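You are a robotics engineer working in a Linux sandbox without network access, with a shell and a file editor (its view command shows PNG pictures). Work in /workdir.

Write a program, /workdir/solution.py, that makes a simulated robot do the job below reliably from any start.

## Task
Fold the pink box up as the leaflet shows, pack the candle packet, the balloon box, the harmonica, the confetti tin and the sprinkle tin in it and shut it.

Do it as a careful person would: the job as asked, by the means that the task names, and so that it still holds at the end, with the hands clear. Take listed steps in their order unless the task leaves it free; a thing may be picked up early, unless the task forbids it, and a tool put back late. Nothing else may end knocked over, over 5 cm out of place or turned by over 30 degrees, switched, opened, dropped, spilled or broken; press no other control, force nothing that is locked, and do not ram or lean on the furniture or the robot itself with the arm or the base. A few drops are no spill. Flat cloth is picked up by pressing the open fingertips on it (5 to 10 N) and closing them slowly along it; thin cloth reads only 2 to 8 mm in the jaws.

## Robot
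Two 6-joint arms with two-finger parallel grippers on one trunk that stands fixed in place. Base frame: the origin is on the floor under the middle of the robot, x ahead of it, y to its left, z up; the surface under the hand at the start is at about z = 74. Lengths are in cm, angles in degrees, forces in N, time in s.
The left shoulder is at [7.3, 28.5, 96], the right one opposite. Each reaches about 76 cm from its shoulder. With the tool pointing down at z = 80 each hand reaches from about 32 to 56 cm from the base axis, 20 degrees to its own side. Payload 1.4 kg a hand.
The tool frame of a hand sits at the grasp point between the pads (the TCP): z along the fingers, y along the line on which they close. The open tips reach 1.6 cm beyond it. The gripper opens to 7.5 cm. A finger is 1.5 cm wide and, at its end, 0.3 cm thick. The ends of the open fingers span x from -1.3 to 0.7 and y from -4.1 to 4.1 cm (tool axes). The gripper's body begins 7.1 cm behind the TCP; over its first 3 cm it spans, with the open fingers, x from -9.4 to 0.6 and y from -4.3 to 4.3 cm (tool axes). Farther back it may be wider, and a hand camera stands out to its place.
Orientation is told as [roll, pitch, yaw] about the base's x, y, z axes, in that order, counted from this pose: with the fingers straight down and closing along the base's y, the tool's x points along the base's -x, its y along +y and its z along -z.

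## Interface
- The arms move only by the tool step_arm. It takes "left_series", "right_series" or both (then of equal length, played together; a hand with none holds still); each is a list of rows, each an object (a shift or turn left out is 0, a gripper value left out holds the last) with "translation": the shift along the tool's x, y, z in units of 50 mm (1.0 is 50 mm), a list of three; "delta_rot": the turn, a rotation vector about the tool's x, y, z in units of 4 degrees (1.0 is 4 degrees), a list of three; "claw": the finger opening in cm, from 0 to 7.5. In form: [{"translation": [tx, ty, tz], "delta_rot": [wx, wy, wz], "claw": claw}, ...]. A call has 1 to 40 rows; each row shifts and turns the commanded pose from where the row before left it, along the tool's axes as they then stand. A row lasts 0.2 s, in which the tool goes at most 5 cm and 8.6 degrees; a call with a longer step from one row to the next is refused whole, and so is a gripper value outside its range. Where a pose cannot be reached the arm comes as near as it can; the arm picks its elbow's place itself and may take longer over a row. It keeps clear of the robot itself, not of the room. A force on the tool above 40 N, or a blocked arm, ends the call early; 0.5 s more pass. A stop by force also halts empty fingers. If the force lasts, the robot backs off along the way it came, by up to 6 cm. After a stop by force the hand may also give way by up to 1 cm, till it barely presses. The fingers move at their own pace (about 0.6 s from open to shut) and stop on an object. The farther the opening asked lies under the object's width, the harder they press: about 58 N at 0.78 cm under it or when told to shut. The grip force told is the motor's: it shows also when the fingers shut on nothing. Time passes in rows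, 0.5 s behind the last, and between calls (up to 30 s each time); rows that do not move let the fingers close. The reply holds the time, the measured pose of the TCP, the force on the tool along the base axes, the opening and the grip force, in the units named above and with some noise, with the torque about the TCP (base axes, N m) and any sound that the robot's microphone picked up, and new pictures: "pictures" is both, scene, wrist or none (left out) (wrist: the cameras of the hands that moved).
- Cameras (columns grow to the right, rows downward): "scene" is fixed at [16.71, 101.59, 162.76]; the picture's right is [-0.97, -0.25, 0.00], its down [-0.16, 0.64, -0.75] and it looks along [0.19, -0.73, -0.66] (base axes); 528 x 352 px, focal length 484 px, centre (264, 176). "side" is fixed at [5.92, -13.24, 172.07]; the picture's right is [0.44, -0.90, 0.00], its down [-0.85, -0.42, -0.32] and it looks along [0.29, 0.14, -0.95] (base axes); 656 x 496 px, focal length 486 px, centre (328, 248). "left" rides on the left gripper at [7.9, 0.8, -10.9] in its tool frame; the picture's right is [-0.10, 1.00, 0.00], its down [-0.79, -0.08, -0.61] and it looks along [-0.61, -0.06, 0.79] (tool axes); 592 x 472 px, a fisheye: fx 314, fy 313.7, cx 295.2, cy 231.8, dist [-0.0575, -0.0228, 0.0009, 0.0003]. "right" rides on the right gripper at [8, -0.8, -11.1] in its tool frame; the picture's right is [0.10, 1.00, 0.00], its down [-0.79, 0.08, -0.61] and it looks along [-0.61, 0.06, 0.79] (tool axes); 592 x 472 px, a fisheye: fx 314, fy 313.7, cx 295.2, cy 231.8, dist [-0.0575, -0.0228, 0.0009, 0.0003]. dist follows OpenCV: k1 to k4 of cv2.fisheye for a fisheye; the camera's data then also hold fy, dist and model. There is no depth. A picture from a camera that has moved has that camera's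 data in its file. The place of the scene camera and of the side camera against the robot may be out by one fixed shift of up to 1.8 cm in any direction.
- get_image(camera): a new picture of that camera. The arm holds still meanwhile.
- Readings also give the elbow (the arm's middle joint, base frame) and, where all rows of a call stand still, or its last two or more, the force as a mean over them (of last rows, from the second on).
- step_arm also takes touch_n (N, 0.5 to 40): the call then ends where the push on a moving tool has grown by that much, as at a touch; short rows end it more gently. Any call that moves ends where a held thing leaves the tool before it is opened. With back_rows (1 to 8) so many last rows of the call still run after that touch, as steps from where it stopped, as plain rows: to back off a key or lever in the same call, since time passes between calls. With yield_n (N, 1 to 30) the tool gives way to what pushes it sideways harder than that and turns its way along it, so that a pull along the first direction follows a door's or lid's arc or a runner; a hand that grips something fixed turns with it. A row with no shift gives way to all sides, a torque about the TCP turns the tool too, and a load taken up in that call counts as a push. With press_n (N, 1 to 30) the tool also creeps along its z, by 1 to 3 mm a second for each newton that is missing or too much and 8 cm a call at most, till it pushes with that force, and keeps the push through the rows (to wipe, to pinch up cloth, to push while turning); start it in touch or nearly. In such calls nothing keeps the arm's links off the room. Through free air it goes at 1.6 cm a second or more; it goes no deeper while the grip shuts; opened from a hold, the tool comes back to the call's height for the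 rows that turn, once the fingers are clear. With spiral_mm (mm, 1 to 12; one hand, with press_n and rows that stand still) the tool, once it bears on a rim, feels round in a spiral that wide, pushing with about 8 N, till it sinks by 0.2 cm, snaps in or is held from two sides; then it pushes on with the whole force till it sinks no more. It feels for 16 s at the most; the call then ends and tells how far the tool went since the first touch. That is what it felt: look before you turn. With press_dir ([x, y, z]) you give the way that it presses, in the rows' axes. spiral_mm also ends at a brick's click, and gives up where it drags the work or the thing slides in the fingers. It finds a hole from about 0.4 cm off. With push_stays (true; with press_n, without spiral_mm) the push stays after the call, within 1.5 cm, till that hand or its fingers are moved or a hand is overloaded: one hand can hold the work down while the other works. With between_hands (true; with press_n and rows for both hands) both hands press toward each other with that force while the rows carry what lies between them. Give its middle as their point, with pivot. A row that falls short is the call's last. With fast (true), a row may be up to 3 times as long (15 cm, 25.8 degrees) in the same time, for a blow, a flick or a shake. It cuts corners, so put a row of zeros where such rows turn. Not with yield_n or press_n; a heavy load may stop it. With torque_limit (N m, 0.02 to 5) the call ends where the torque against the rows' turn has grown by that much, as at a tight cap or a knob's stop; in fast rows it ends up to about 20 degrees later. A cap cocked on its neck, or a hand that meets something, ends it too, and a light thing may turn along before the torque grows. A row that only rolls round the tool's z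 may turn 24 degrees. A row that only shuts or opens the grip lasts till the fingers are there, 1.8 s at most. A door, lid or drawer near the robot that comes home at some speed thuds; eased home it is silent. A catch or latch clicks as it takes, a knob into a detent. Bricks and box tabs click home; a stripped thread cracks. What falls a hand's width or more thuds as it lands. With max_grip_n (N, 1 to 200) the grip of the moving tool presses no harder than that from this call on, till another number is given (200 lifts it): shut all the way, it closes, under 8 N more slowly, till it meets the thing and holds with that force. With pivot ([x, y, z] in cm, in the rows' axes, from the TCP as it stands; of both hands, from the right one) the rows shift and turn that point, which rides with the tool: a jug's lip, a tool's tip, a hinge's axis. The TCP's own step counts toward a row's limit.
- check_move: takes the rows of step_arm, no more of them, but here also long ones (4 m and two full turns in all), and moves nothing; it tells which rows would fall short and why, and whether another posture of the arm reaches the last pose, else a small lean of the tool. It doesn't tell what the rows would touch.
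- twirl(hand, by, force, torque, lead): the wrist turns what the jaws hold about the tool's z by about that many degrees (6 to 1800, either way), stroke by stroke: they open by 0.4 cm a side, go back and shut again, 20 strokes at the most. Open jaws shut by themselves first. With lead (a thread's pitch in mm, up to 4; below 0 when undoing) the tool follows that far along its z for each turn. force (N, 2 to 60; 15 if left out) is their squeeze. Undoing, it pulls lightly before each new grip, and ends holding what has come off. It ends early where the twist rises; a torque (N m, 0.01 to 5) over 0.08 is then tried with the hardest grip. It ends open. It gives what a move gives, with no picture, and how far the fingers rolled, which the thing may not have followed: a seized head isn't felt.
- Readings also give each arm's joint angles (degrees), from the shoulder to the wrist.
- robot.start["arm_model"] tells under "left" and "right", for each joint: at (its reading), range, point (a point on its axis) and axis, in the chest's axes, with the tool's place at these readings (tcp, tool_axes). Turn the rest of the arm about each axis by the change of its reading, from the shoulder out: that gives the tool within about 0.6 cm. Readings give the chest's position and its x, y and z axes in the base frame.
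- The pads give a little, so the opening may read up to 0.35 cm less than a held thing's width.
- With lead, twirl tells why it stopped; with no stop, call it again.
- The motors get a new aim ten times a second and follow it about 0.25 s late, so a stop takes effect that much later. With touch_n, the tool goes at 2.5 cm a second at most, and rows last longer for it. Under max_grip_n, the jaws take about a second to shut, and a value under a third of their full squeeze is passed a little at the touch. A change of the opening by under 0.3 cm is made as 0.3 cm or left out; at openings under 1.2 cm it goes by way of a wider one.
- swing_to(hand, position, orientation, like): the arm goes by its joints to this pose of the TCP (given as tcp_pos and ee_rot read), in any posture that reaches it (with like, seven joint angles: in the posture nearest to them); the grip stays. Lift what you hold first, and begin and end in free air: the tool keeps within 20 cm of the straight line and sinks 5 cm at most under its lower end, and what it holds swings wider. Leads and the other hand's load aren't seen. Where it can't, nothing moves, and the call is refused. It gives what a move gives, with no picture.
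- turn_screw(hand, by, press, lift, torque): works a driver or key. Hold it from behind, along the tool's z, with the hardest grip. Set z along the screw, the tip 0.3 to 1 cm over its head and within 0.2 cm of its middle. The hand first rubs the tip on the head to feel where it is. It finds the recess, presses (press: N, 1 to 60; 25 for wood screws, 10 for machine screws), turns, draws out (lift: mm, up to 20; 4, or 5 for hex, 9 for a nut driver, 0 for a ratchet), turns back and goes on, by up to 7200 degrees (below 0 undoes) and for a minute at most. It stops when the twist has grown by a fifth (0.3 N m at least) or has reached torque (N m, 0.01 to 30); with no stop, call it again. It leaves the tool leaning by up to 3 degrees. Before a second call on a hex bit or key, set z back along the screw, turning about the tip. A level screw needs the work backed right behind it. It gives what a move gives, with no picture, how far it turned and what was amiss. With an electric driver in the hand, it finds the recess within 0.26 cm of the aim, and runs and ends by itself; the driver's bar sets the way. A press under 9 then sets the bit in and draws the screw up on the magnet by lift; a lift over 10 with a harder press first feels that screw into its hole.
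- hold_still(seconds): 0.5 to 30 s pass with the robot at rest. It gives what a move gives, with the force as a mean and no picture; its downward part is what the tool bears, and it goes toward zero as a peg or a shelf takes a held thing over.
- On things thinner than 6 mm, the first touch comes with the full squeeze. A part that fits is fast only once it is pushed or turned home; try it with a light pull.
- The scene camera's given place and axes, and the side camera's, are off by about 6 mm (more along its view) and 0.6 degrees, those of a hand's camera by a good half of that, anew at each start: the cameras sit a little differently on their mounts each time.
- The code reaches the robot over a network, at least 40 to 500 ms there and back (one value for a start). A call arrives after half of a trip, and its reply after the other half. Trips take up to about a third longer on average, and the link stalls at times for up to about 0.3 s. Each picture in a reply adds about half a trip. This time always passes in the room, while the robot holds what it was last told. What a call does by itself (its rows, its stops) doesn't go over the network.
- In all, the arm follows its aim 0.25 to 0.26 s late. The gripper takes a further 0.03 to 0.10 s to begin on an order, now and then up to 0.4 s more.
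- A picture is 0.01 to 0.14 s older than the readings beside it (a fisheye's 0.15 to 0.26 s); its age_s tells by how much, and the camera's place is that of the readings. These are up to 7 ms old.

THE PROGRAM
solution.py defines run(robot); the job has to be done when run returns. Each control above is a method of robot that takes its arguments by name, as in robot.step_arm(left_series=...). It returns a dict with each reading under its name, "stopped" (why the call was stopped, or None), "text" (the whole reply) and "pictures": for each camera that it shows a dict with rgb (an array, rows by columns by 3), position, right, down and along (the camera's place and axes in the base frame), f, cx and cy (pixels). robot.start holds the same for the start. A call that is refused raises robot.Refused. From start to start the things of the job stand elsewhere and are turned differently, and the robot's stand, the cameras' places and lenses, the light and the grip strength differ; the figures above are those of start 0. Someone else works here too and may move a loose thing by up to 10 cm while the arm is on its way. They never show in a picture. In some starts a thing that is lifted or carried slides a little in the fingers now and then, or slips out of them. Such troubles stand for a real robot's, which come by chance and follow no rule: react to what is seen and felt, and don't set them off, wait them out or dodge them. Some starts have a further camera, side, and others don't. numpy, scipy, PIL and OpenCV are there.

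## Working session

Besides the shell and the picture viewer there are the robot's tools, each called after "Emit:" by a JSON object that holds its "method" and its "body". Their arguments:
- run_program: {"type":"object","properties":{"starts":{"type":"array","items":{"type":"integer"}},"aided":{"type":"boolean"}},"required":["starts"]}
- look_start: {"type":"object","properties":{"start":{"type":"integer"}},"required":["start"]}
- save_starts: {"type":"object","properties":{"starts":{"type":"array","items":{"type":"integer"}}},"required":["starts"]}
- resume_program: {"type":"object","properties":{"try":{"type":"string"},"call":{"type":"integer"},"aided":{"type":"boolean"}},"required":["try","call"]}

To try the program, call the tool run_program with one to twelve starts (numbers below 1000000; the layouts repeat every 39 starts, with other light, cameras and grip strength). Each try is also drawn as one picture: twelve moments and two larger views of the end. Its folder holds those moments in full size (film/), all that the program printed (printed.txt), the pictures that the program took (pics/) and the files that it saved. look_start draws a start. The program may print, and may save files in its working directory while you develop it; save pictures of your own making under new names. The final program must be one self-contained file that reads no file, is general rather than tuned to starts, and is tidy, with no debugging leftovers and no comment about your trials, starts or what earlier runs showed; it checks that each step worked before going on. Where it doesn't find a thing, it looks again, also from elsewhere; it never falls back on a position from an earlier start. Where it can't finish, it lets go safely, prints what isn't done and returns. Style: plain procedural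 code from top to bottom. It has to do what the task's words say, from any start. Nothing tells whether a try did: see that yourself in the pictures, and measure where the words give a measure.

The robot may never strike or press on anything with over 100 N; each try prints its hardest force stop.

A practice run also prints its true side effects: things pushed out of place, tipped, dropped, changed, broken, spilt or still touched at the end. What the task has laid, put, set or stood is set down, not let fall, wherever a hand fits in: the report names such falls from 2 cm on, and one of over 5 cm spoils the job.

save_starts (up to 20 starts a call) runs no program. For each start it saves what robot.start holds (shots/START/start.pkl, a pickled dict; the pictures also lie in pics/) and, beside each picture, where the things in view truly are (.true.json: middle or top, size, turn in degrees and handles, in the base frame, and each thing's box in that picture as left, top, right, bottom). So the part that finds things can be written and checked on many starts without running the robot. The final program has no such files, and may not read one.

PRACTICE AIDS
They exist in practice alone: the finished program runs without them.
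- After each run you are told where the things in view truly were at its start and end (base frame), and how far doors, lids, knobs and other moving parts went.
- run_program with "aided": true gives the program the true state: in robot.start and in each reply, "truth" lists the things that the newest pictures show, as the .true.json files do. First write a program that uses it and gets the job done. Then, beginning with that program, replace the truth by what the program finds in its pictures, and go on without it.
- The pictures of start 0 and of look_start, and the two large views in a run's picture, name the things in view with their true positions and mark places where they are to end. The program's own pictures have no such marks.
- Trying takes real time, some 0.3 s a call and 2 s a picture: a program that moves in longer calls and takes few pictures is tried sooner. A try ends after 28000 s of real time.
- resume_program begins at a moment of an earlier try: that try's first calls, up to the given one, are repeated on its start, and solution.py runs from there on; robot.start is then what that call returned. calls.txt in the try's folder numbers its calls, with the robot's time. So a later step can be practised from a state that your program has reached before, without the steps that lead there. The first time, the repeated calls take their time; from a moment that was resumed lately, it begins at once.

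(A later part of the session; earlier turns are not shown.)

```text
truly, parts that move: pink box left front ear turns from 90 (shut) to 0 (open) degrees: 0 at the start, 0 to 117.3 on the way, 89.5 at the end; pink box left side turns from 90 (shut) to 0 (open) degrees: 0 at the start, 0 to 90.2 on the way, 89.7 at the end; pink box inner wall turns from 90 (shut) to 0 (open) degrees: 0 at the start, -3.6 to 110.1 on the way, 88.9 at the end; pink box wall top turns from 90 (shut) to 0 (open) degrees: -0 at the start, -0 to 92.7 on the way, 90.1 at the end; pink box front wall turns from 90 (shut) to 0 (open) degrees: -0 at the start, -0 to 90.7 on the way, 89.2 at the end; pink box left back ear turns from 90 (shut) to 0 (open) degrees: 0 at the start, 0 to 172 on the way, 89.3 at the end; pink box back wall turns from 90 (shut) to 0 (open) degrees: -0 at the start, -0.2 to 90.7 on the way, 87 at the end; pink box left lid wing turns from 90 (shut) to 0 (open) degrees: 0 at the start, 0 to 91.5 on the way, 89.3 at the end
clearing the table: stopped in row 6 (right hand): the held thing left the tool; the commanded pose is now the measured one
folding the sideR: stopped in row 13 (left hand): the force on the tool passed its limit at 40 N (the readings are from after the stop); the commanded pose is now the measured one
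packing the sprinkle tin: stopped in row 8 (right hand): the held thing left the tool; the commanded pose is now the measured one

start 506: the program ran to its end; ended at 1509 s after 592 calls; force stops 1, the hardest at 40 N; side effects: none; picture: runs/145_start506/film.png
truly, at the start (base frame, cm): pink box middle [46.7, 13.3, 74.1], turned 0.0 degrees; candle packet middle [41.3, -15.9, 74.8], turned 79.0 degrees; pink box inside top [46.7, 13.5, 74.3], turned 0.0 degrees; balloon box middle [55.6, -26.4, 74.9], turned -102.0 degrees; harmonica middle [51.8, -10.2, 74.8], turned -109.0 degrees; confetti tin middle [64.5, -19.0, 74.8], turned -152.0 degrees; sprinkle tin middle [42.6, -8.2, 74.9], turned -101.0 degrees; pink box left side middle [35.1, 13.2, 74.1], turned to 0.0 degrees (shut 90.0, open 0.0); pink box left front ear middle [35.2, 4.5, 74.1], turned to 0.0 degrees (shut 90.0, open 0.0); pink box left back ear middle [35.1, 21.8, 74.1], turned to 0.0 degrees (shut 90.0, open 0.0); pink box front wall middle [46.7, 4.7, 74.1], turned to -0.0 degrees (shut 90.0, open 0.0); pink box back wall middle [46.7, 21.9, 74.1], turned to -0.0 degrees (shut 90.0, open 0.0); pink box wall top middle [46.8, 2.4, 74.1], turned to -0.0 degrees (shut 90.0, open 0.0); pink box left lid wing middle [36.0, 30.2, 74.1], turned to 0.0 degrees (shut 90.0, open 0.0); pink box inner wall middle [46.8, 0.1, 74.1], turned to 0.0 degrees (shut 90.0, open 0.0); pink box lid middle [46.7, 30.0, 74.1], turned to -0.0 degrees (shut 90.0, open 0.0)
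truly, at the end (base frame, cm): pink box middle [40.5, 2.2, 74.1], turned 9.0 degrees; candle packet middle [45.1, 1.0, 75.1], turned 99.0 degrees; pink box inside top [40.5, 2.3, 74.3], turned 9.0 degrees; balloon box middle [34.4, 3.1, 75.2], turned -80.0 degrees; harmonica middle [36.5, -1.3, 75.1], turned -171.0 degrees; confetti tin middle [44.9, 5.9, 75.1], turned -69.0 degrees; sprinkle tin middle [39.7, 5.6, 75.2], turned -73.0 degrees; pink box back wall middle [39.4, 8.8, 76.1], turned to 87.0 degrees (shut 90.0, open 0.0); pink box left back ear middle [32.2, 7.2, 76.1], turned to 89.3 degrees (shut 90.0, open 0.0); pink box right back ear middle [46.8, 9.6, 76.1], turned to 89.4 degrees (shut 90.0, open 0.0); pink box left front ear middle [34.4, -5.3, 76.1], turned to 89.5 degrees (shut 90.0, open 0.0); pink box wall top middle [41.6, -4.1, 78.1], turned to 90.6 degrees (shut 90.0, open 0.0); pink box front wall middle [41.6, -4.4, 76.1], turned to 89.2 degrees (shut 90.0, open 0.0); pink box lid middle [40.4, 2.9, 77.7], turned to 96.1 degrees (shut 90.0, open 0.0); pink box inner wall middle [41.5, -3.7, 76.1], turned to 88.4 degrees (shut 90.0, open 0.0); pink box lid flap middle [41.4, -3.3, 75.9], turned to 83.3 degrees (shut 90.0, open 0.0)
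truly, parts that move: pink box left side turns from 90 (shut) to 0 (open) degrees: 0 at the start, 0 to 91.7 on the way, 89.7 at the end; pink box left front ear turns from 90 (shut) to 0 (open) degrees: 0 at the start, 0 to 124.9 on the way, 89.5 at the end; pink box left back ear turns from 90 (shut) to 0 (open) degrees: 0 at the start, 0 to 172 on the way, 89.3 at the end; pink box front wall turns from 90 (shut) to 0 (open) degrees: -0 at the start, -0 to 104.4 on the way, 89.2 at the end; pink box back wall turns from 90 (shut) to 0 (open) degrees: -0 at the start, -0.1 to 90.7 on the way, 87 at the end; pink box wall top turns from 90 (shut) to 0 (open) degrees: -0 at the start, -0 to 97.6 on the way, 90.6 at the end; pink box left lid wing turns from 90 (shut) to 0 (open) degrees: 0 at the start, 0 to 91.2 on the way, 88.6 at the end; pink box inner wall turns from 90 (shut) to 0 (open) degrees: 0 at the start, -2.3 to 108.5 on the way, 88.4 at the end
folding the sideR: stopped in row 3 (left hand): the force on the tool passed its limit at 40 N (the readings are from after the stop); the commanded pose is now the measured one

start 507: the program ran to its end; ended at 563 s after 231 calls; force stops 0; side effects: none; picture: runs/145_start507/film.png
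truly, at the start (base frame, cm): pink box middle [39.1, 12.3, 74.1], turned -16.0 degrees; candle packet middle [27.5, -11.7, 74.8], turned 117.0 degrees; pink box inside top [39.1, 12.4, 74.3], turned -16.0 degrees; balloon box middle [37.3, -28.3, 74.9], turned -47.0 degrees; harmonica middle [35.4, -16.1, 74.8], turned -105.0 degrees; confetti tin middle [50.6, -19.9, 74.8], turned 65.0 degrees; sprinkle tin middle [29.3, -25.9, 74.9], turned -146.0 degrees; pink box left front ear middle [25.5, 7.0, 74.1], turned to 0.0 degrees (shut 90.0, open 0.0); pink box inner wall middle [35.5, -0.4, 74.1], turned to 0.0 degrees (shut 90.0, open 0.0); pink box wall top middle [36.1, 1.8, 74.1], turned to -0.0 degrees (shut 90.0, open 0.0); pink box front wall middle [36.7, 4.0, 74.1], turned to -0.0 degrees (shut 90.0, open 0.0); pink box left side middle [27.9, 15.4, 74.1], turned to 0.0 degrees (shut 90.0, open 0.0); pink box right front ear middle [47.9, 0.7, 74.1], turned to 0.0 degrees (shut 90.0, open 0.0); pink box left back ear middle [30.2, 23.6, 74.1], turned to 0.0 degrees (shut 90.0, open 0.0); pink box back wall middle [41.4, 20.6, 74.1], turned to -0.0 degrees (shut 90.0, open 0.0); pink box right side middle [50.2, 9.2, 74.1], turned to 0.0 degrees (shut 90.0, open 0.0)
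truly, at the end (base frame, cm): pink box middle [40.9, 14.6, 74.2], turned 0.0 degrees; candle packet middle [27.5, -11.7, 74.8], turned 117.0 degrees; pink box inside top [40.9, 14.8, 74.3], turned 0.0 degrees; balloon box middle [37.3, -28.3, 74.9], turned -47.0 degrees; harmonica middle [35.4, -16.1, 74.8], turned -105.0 degrees; confetti tin middle [50.6, -19.9, 74.8], turned 65.0 degrees; sprinkle tin middle [29.3, -25.9, 74.9], turned -146.0 degrees; pink box left lid wing middle [30.2, 31.6, 74.2], turned to 0.0 degrees (shut 90.0, open 0.0); pink box lid flap middle [40.9, 39.0, 74.2], turned to 0.0 degrees (shut 90.0, open 0.0); pink box lid middle [40.9, 31.3, 74.2], turned to -0.1 degrees (shut 90.0, open 0.0); pink box left back ear middle [30.0, 23.1, 75.7], turned to 0.0 degrees (shut 90.0, open 0.0); pink box back wall middle [40.9, 23.2, 74.2], turned to -0.1 degrees (shut 90.0, open 0.0); pink box right lid wing middle [51.5, 31.6, 74.2], turned to 0.0 degrees (shut 90.0, open 0.0); pink box left side middle [30.1, 14.6, 75.7], turned to 51.2 degrees (shut 90.0, open 0.0); pink box right back ear middle [51.8, 23.2, 75.6], turned to 0.0 degrees (shut 90.0, open 0.0); pink box left front ear middle [31.7, 7.0, 77.0], turned to 59.6 degrees (shut 90.0, open 0.0)
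truly, parts that move: pink box left front ear turns from 90 (shut) to 0 (open) degrees: 0 at the start, 0 to 118.2 on the way, 59.6 at the end; pink box inner wall turns from 90 (shut) to 0 (open) degrees: 0 at the start, -4.8 to 1.9 on the way, -1.4 at the end; pink box wall top turns from 90 (shut) to 0 (open) degrees: -0 at the start, -0 to 49.1 on the way, 18.6 at the end; pink box front wall turns from 90 (shut) to 0 (open) degrees: -0 at the start, -0 to 64.8 on the way, 9.8 at the end; pink box left side turns from 90 (shut) to 0 (open) degrees: 0 at the start, 0 to 88.9 on the way, 51.2 at the end; pink box right front ear turns from 90 (shut) to 0 (open) degrees: 0 at the start, 0 to 114.6 on the way, 57.9 at the end; pink box left back ear turns from 90 (shut) to 0 (open) degrees: 0 at the start, 0 to 0 on the way, 0 at the end; pink box back wall turns from 90 (shut) to 0 (open) degrees: -0 at the start, -0.1 to 2.8 on the way, -0.1 at the end
locking the front wall: stopped in row 5 (right hand): the arm was blocked; the commanded pose is now the measured one
locking the front wall: the hood is not between the fingers
locking the front wall: the hood is not between the fingers
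locking the front wall: the hood is not between the fingers
Not done: locking the front wall

start 508: the program ran to its end; ended at 743 s after 280 calls; force stops 0; side effects: none; picture: runs/145_start508/film.png
truly, at the start (base frame, cm): pink box middle [54.2, 20.1, 74.1], turned 21.0 degrees; candle packet middle [36.5, 9.7, 74.8], turned 161.0 degrees; pink box inside top [54.2, 20.3, 74.3], turned 21.0 degrees; balloon box middle [47.4, -10.9, 74.9], turned 4.0 degrees; harmonica middle [48.6, -23.4, 74.8], turned 78.0 degrees; confetti tin middle [34.4, -20.0, 74.8], turned -144.0 degrees; sprinkle tin middle [44.6, -0.2, 74.9], turned 165.0 degrees; pink box left side middle [43.4, 16.0, 74.1], turned to 0.0 degrees (shut 90.0, open 0.0); pink box left back ear middle [40.4, 24.0, 74.1], turned to 0.0 degrees (shut 90.0, open 0.0); pink box left front ear middle [46.5, 7.8, 74.1], turned to 0.0 degrees (shut 90.0, open 0.0); pink box left lid wing middle [38.3, 32.2, 74.1], turned to 0.0 degrees (shut 90.0, open 0.0); pink box back wall middle [51.2, 28.2, 74.1], turned to -0.0 degrees (shut 90.0, open 0.0); pink box front wall middle [57.3, 12.0, 74.1], turned to -0.0 degrees (shut 90.0, open 0.0); pink box lid middle [48.3, 35.7, 74.1], turned to -0.0 degrees (shut 90.0, open 0.0); pink box wall top middle [58.1, 9.9, 74.1], turned to -0.0 degrees (shut 90.0, open 0.0); pink box inner wall middle [58.9, 7.8, 74.1], turned to 0.0 degrees (shut 90.0, open 0.0)
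truly, at the end (base frame, cm): pink box middle [40.9, 14.0, 74.2], turned 1.0 degrees; candle packet middle [44.1, -32.0, 74.8], turned 87.0 degrees; pink box inside top [40.9, 14.2, 74.3], turned 1.0 degrees; balloon box middle [47.4, -10.9, 74.9], turned 4.0 degrees; harmonica middle [48.6, -23.4, 74.8], turned 78.0 degrees; confetti tin middle [34.4, -20.0, 74.8], turned -144.0 degrees; sprinkle tin middle [51.8, -36.0, 74.9], turned 158.0 degrees; pink box left lid wing middle [30.1, 30.9, 74.2], turned to 0.0 degrees (shut 90.0, open 0.0); pink box lid flap middle [40.6, 38.4, 74.2], turned to 0.0 degrees (shut 90.0, open 0.0); pink box lid middle [40.7, 30.8, 74.2], turned to -0.0 degrees (shut 90.0, open 0.0); pink box left back ear middle [30.0, 22.5, 75.7], turned to 0.0 degrees (shut 90.0, open 0.0); pink box back wall middle [40.8, 22.7, 74.2], turned to -0.1 degrees (shut 90.0, open 0.0); pink box right lid wing middle [51.3, 31.1, 74.2], turned to 0.1 degrees (shut 90.0, open 0.0); pink box left side middle [30.0, 13.9, 75.7], turned to 53.3 degrees (shut 90.0, open 0.0); pink box right back ear middle [51.7, 22.7, 75.6], turned to 0.1 degrees (shut 90.0, open 0.0); pink box left front ear middle [31.8, 6.5, 77.0], turned to 60.9 degrees (shut 90.0, open 0.0)
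truly, parts that move: pink box left side turns from 90 (shut) to 0 (open) degrees: 0 at the start, 0 to 88.8 on the way, 53.3 at the end; pink box left back ear turns from 90 (shut) to 0 (open) degrees: 0 at the start, 0 to 0.1 on the way, 0 at the end; pink box left front ear turns from 90 (shut) to 0 (open) degrees: 0 at the start, 0 to 119.1 on the way, 60.9 at the end; pink box left lid wing turns from 90 (shut) to 0 (open) degrees: 0 at the start, 0 to 0 on the way, 0 at the end; pink box back wall turns from 90 (shut) to 0 (open) degrees: -0 at the start, -0.2 to 2.3 on the way, -0.1 at the end; pink box front wall turns from 90 (shut) to 0 (open) degrees: -0 at the start, -0 to 66.3 on the way, 9.9 at the end; pink box lid turns from 90 (shut) to 0 (open) degrees: -0 at the start, -0 to -0 on the way, -0 at the end; pink box wall top turns from 90 (shut) to 0 (open) degrees: -0 at the start, -0 to 48.4 on the way, 19 at the end
locking the front wall: stopped in row 4 (right hand): the arm was blocked; the commanded pose is now the measured one
locking the front wall: the hood is not between the fingers
locking the front wall: the hood is not between the fingers
locking the front wall: the hood is not between the fingers
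Not done: locking the front wall

start 509: the program ran to its end; ended at 1575 s after 612 calls; force stops 1, the hardest at 40 N; side effects: none; picture: runs/145_start509/film.png
truly, at the start (base frame, cm): pink box middle [53.9, 19.8, 74.1], turned 22.0 degrees; candle packet middle [61.6, -1.3, 74.8], turned -105.0 degrees; pink box inside top [53.9, 20.0, 74.3], turned 22.0 degrees; balloon box middle [71.4, -15.9, 74.9], turned 56.0 degrees; harmonica middle [52.9, -17.8, 74.8], turned -174.0 degrees; confetti tin middle [42.0, -14.9, 74.8], turned 93.0 degrees; sprinkle tin middle [49.6, -7.0, 74.9], turned -89.0 degrees; pink box left side middle [43.2, 15.4, 74.1], turned to 0.0 degrees (shut 90.0, open 0.0); pink box left back ear middle [40.0, 23.3, 74.1], turned to 0.0 degrees (shut 90.0, open 0.0); pink box left front ear middle [46.6, 7.3, 74.1], turned to 0.0 degrees (shut 90.0, open 0.0); pink box left lid wing middle [37.6, 31.5, 74.1], turned to 0.0 degrees (shut 90.0, open 0.0); pink box back wall middle [50.7, 27.8, 74.1], turned to -0.0 degrees (shut 90.0, open 0.0); pink box front wall middle [57.2, 11.9, 74.1], turned to -0.0 degrees (shut 90.0, open 0.0); pink box wall top middle [58.1, 9.7, 74.1], turned to -0.0 degrees (shut 90.0, open 0.0); pink box lid middle [47.6, 35.3, 74.1], turned to -0.0 degrees (shut 90.0, open 0.0); pink box inner wall middle [59.0, 7.7, 74.1], turned to 0.0 degrees (shut 90.0, open 0.0)
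truly, at the end (base frame, cm): pink box middle [40.9, 2.3, 74.1], turned 10.0 degrees; candle packet middle [45.7, 1.0, 75.1], turned -80.0 degrees; pink box inside top [40.9, 2.5, 74.3], turned 10.0 degrees; balloon box middle [35.5, 3.0, 75.2], turned 100.0 degrees; harmonica middle [37.4, -1.2, 75.1], turned -170.0 degrees; confetti tin middle [45.4, 6.1, 75.1], turned 178.0 degrees; sprinkle tin middle [41.1, 5.7, 75.2], turned -84.0 degrees; pink box back wall middle [39.7, 9.0, 76.1], turned to 87.0 degrees (shut 90.0, open 0.0); pink box left back ear middle [32.5, 7.3, 76.1], turned to 89.4 degrees (shut 90.0, open 0.0); pink box right back ear middle [47.1, 9.8, 76.1], turned to 89.3 degrees (shut 90.0, open 0.0); pink box left front ear middle [34.8, -5.2, 76.1], turned to 89.5 degrees (shut 90.0, open 0.0); pink box wall top middle [42.0, -4.0, 78.1], turned to 90.5 degrees (shut 90.0, open 0.0); pink box lid middle [40.8, 3.0, 77.7], turned to 96.0 degrees (shut 90.0, open 0.0); pink box front wall middle [42.0, -4.3, 76.1], turned to 89.2 degrees (shut 90.0, open 0.0); pink box inner wall middle [41.9, -3.6, 76.1], turned to 88.5 degrees (shut 90.0, open 0.0); pink box left lid wing middle [31.7, 1.2, 76.3], turned to 87.5 degrees (shut 90.0, open 0.0)
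truly, parts that move: pink box left side turns from 90 (shut) to 0 (open) degrees: 0 at the start, 0 to 91.2 on the way, 89.7 at the end; pink box left back ear turns from 90 (shut) to 0 (open) degrees: 0 at the start, 0 to 172 on the way, 89.4 at the end; pink box left front ear turns from 90 (shut) to 0 (open) degrees: 0 at the start, 0 to 116.6 on the way, 89.5 at the end; pink box left lid wing turns from 90 (shut) to 0 (open) degrees: 0 at the start, 0 to 92.4 on the way, 87.5 at the end; pink box back wall turns from 90 (shut) to 0 (open) degrees: -0 at the start, -0.1 to 90.7 on the way, 87 at the end; pink box front wall turns from 90 (shut) to 0 (open) degrees: -0 at the start, -0 to 91.3 on the way, 89.2 at the end; pink box wall top turns from 90 (shut) to 0 (open) degrees: -0 at the start, -0 to 97.1 on the way, 90.5 at the end; pink box lid turns from 90 (shut) to 0 (open) degrees: -0 at the start, -0.9 to 96.1 on the way, 96 at the end
folding the sideR: stopped in row 7 (left hand): the force on the tool passed its limit at 40 N (the readings are from after the stop); the commanded pose is now the measured one

start 510: the program ran to its end; ended at 1488 s after 595 calls; force stops 0; side effects: none; picture: runs/145_start510/film.png
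truly, at the start (base frame, cm): pink box middle [45.5, 26.0, 74.1], turned 29.0 degrees; candle packet middle [57.8, 2.0, 74.8], turned -92.0 degrees; pink box inside top [45.5, 26.1, 74.3], turned 29.0 degrees; balloon box middle [44.9, -6.3, 74.9], turned -101.0 degrees; harmonica middle [33.3, -5.0, 74.8], turned 139.0 degrees; confetti tin middle [25.6, 21.7, 74.8], turned -16.0 degrees; sprinkle tin middle [25.3, 3.3, 74.9], turned -106.0 degrees; pink box left back ear middle [31.3, 27.8, 74.1], turned to 0.0 degrees (shut 90.0, open 0.0); pink box left side middle [35.4, 20.3, 74.1], turned to 0.0 degrees (shut 90.0, open 0.0); pink box left lid wing middle [28.0, 35.7, 74.1], turned to 0.0 degrees (shut 90.0, open 0.0); pink box left front ear middle [39.7, 12.7, 74.1], turned to 0.0 degrees (shut 90.0, open 0.0); pink box back wall middle [41.3, 33.5, 74.1], turned to -0.0 degrees (shut 90.0, open 0.0); pink box lid middle [37.4, 40.6, 74.1], turned to -0.0 degrees (shut 90.0, open 0.0); pink box front wall middle [49.7, 18.4, 74.1], turned to -0.0 degrees (shut 90.0, open 0.0); pink box wall top middle [50.8, 16.4, 74.1], turned to -0.0 degrees (shut 90.0, open 0.0); pink box inner wall middle [51.9, 14.5, 74.1], turned to 0.0 degrees (shut 90.0, open 0.0)
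truly, at the end (base frame, cm): pink box middle [40.8, 2.2, 74.1], turned 10.0 degrees; candle packet middle [44.9, 1.1, 75.1], turned -81.0 degrees; pink box inside top [40.8, 2.3, 74.3], turned 10.0 degrees; balloon box middle [34.9, 3.0, 75.2], turned -81.0 degrees; harmonica middle [36.6, -1.3, 75.1], turned -170.0 degrees; confetti tin middle [44.8, 6.2, 75.1], turned 2.0 degrees; sprinkle tin middle [40.1, 5.6, 75.2], turned -179.0 degrees; pink box back wall middle [39.6, 8.8, 76.1], turned to 87.0 degrees (shut 90.0, open 0.0); pink box left back ear middle [32.4, 7.2, 76.1], turned to 89.3 degrees (shut 90.0, open 0.0); pink box left front ear middle [34.7, -5.3, 76.1], turned to 89.5 degrees (shut 90.0, open 0.0); pink box wall top middle [41.9, -4.1, 78.0], turned to 91.3 degrees (shut 90.0, open 0.0); pink box lid middle [40.7, 2.9, 77.7], turned to 96.1 degrees (shut 90.0, open 0.0); pink box front wall middle [41.9, -4.4, 76.1], turned to 89.2 degrees (shut 90.0, open 0.0); pink box inner wall middle [41.8, -3.7, 76.1], turned to 87.7 degrees (shut 90.0, open 0.0); pink box left lid wing middle [31.6, 1.1, 76.3], turned to 88.3 degrees (shut 90.0, open 0.0); pink box lid flap middle [41.7, -3.3, 75.9], turned to 83.3 degrees (shut 90.0, open 0.0)
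truly, parts that move: pink box left back ear turns from 90 (shut) to 0 (open) degrees: 0 at the start, 0 to 172 on the way, 89.3 at the end; pink box left side turns from 90 (shut) to 0 (open) degrees: 0 at the start, 0 to 89.9 on the way, 89.7 at the end; pink box left lid wing turns from 90 (shut) to 0 (open) degrees: 0 at the start, 0 to 95.3 on the way, 88.3 at the end; pink box left front ear turns from 90 (shut) to 0 (open) degrees: 0 at the start, 0 to 119.6 on the way, 89.5 at the end; pink box back wall turns from 90 (shut) to 0 (open) degrees: -0 at the start, -0.1 to 90.7 on the way, 87 at the end; pink box lid turns from 90 (shut) to 0 (open) degrees: -0 at the start, -1 to 96.1 on the way, 96.1 at the end; pink box front wall turns from 90 (shut) to 0 (open) degrees: -0 at the start, -0 to 90.9 on the way, 89.2 at the end; pink box wall top turns from 90 (shut) to 0 (open) degrees: -0 at the start, -0 to 96.6 on the way, 91.3 at the end

start 511: the program ran to its end; ended at 1721 s after 601 calls; force stops 0; side effects: none; picture: runs/145_start511/film.png
truly, at the start (base frame, cm): pink box middle [44.4, 20.5, 74.1], turned -10.0 degrees; candle packet middle [57.4, -1.9, 74.8], turned 70.0 degrees; pink box inside top [44.4, 20.7, 74.3], turned -10.0 degrees; balloon box middle [50.9, -13.8, 74.9], turned 8.0 degrees; harmonica middle [45.7, -1.7, 74.8], turned -42.0 degrees; confetti tin middle [30.8, 1.5, 74.8], turned 1.0 degrees; sprinkle tin middle [34.4, -7.8, 74.9], turned 76.0 degrees; pink box left side middle [33.0, 22.5, 74.1], turned to 0.0 degrees (shut 90.0, open 0.0); pink box left front ear middle [31.5, 13.9, 74.1], turned to 0.0 degrees (shut 90.0, open 0.0); pink box left back ear middle [34.5, 30.9, 74.1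], turned to 0.0 degrees (shut 90.0, open 0.0); pink box front wall middle [42.9, 12.0, 74.1], turned to -0.0 degrees (shut 90.0, open 0.0); pink box back wall middle [45.9, 29.0, 74.1], turned to -0.0 degrees (shut 90.0, open 0.0); pink box wall top middle [42.5, 9.7, 74.1], turned to -0.0 degrees (shut 90.0, open 0.0); pink box inner wall middle [42.1, 7.5, 74.1], turned to 0.0 degrees (shut 90.0, open 0.0); pink box left lid wing middle [36.8, 39.1, 74.1], turned to 0.0 degrees (shut 90.0, open 0.0); pink box lid middle [47.3, 37.0, 74.1], turned to -0.0 degrees (shut 90.0, open 0.0)
truly, at the end (base frame, cm): pink box middle [40.6, 2.5, 74.1], turned 10.0 degrees; candle packet middle [45.0, 1.3, 75.1], turned 101.0 degrees; pink box inside top [40.5, 2.7, 74.3], turned 10.0 degrees; balloon box middle [34.4, 3.2, 75.2], turned 100.0 degrees; harmonica middle [36.5, -1.0, 75.1], turned 10.0 degrees; confetti tin middle [45.0, 6.2, 75.1], turned 50.0 degrees; sprinkle tin middle [39.4, 5.9, 75.2], turned 49.0 degrees; pink box back wall middle [39.4, 9.2, 76.1], turned to 87.0 degrees (shut 90.0, open 0.0); pink box left back ear middle [32.1, 7.4, 76.1], turned to 89.5 degrees (shut 90.0, open 0.0); pink box right back ear middle [46.8, 10.1, 76.1], turned to 89.3 degrees (shut 90.0, open 0.0); pink box left front ear middle [34.6, -5.0, 76.1], turned to 89.5 degrees (shut 90.0, open 0.0); pink box wall top middle [41.7, -3.8, 78.1], turned to 89.6 degrees (shut 90.0, open 0.0); pink box lid middle [40.4, 3.2, 77.7], turned to 96.1 degrees (shut 90.0, open 0.0); pink box front wall middle [41.7, -4.1, 76.1], turned to 89.2 degrees (shut 90.0, open 0.0); pink box inner wall middle [41.6, -3.4, 76.1], turned to 89.4 degrees (shut 90.0, open 0.0); pink box lid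 flap middle [41.5, -2.9, 75.9], turned to 83.3 degrees (shut 90.0, open 0.0)
truly, parts that move: pink box left side turns from 90 (shut) to 0 (open) degrees: 0 at the start, 0 to 89.7 on the way, 89.7 at the end; pink box left front ear turns from 90 (shut) to 0 (open) degrees: 0 at the start, 0 to 118.9 on the way, 89.5 at the end; pink box left back ear turns from 90 (shut) to 0 (open) degrees: 0 at the start, 0 to 172 on the way, 89.5 at the end; pink box front wall turns from 90 (shut) to 0 (open) degrees: -0 at the start, -0 to 91.2 on the way, 89.2 at the end; pink box back wall turns from 90 (shut) to 0 (open) degrees: -0 at the start, -0.2 to 90.7 on the way, 87 at the end; pink box wall top turns from 90 (shut) to 0 (open) degrees: -0 at the start, -0 to 89.7 on the way, 89.6 at the end; pink box inner wall turns from 90 (shut) to 0 (open) degrees: 0 at the start, -3.8 to 110.1 on the way, 89.4 at the end; pink box left lid wing turns from 90 (shut) to 0 (open) degrees: 0 at the start, 0 to 91.5 on the way, 88.6 at the end
clearing the table: the candle packet is not between the fingers
packing the sprinkle tin: stopped in row 9 (right hand): the held thing left the tool; the commanded pose is now the measured one
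```

```bash
cd /workdir && ls && ls src tools && wc -l src/* solution.py
```

```text
dev
pics
runs
shots
solution.py
src
start0
tmp
tools
src:
1_arm.py
2_model.py
3_see.py
4_fold.py
5_items.py
6_main.py
9_dev.py

tools:
an.py
avg.py
blocked.py
build.py
calls.py
clear.py
coll.py
coll2.py
coll3.py
common.py
crop.py
dry.py
dry2.py
ed.py
flake.py
forces.py
geo.py
kin_check.py
lag.py
lg.py
look_show.py
look_test.py
looks.py
lookset.py
maps.py
mont.py
reach_front.py
rp.py
slots.py
sol.py
stiff.py
summ.py
t1.py
t2.py
t3.py
t4.py
t5.py
t6.py
t7.py
th.py
thing_show.py
thing_test.py
things_test.py
thingset.py
tips.py
tr.sh
v.sh
w.py
   531 src/1_arm.py
   121 src/2_model.py
   399 src/3_see.py
   710 src/4_fold.py
   346 src/5_items.py
   141 src/6_main.py
   174 src/9_dev.py
  2248 solution.py
  4670 total
```

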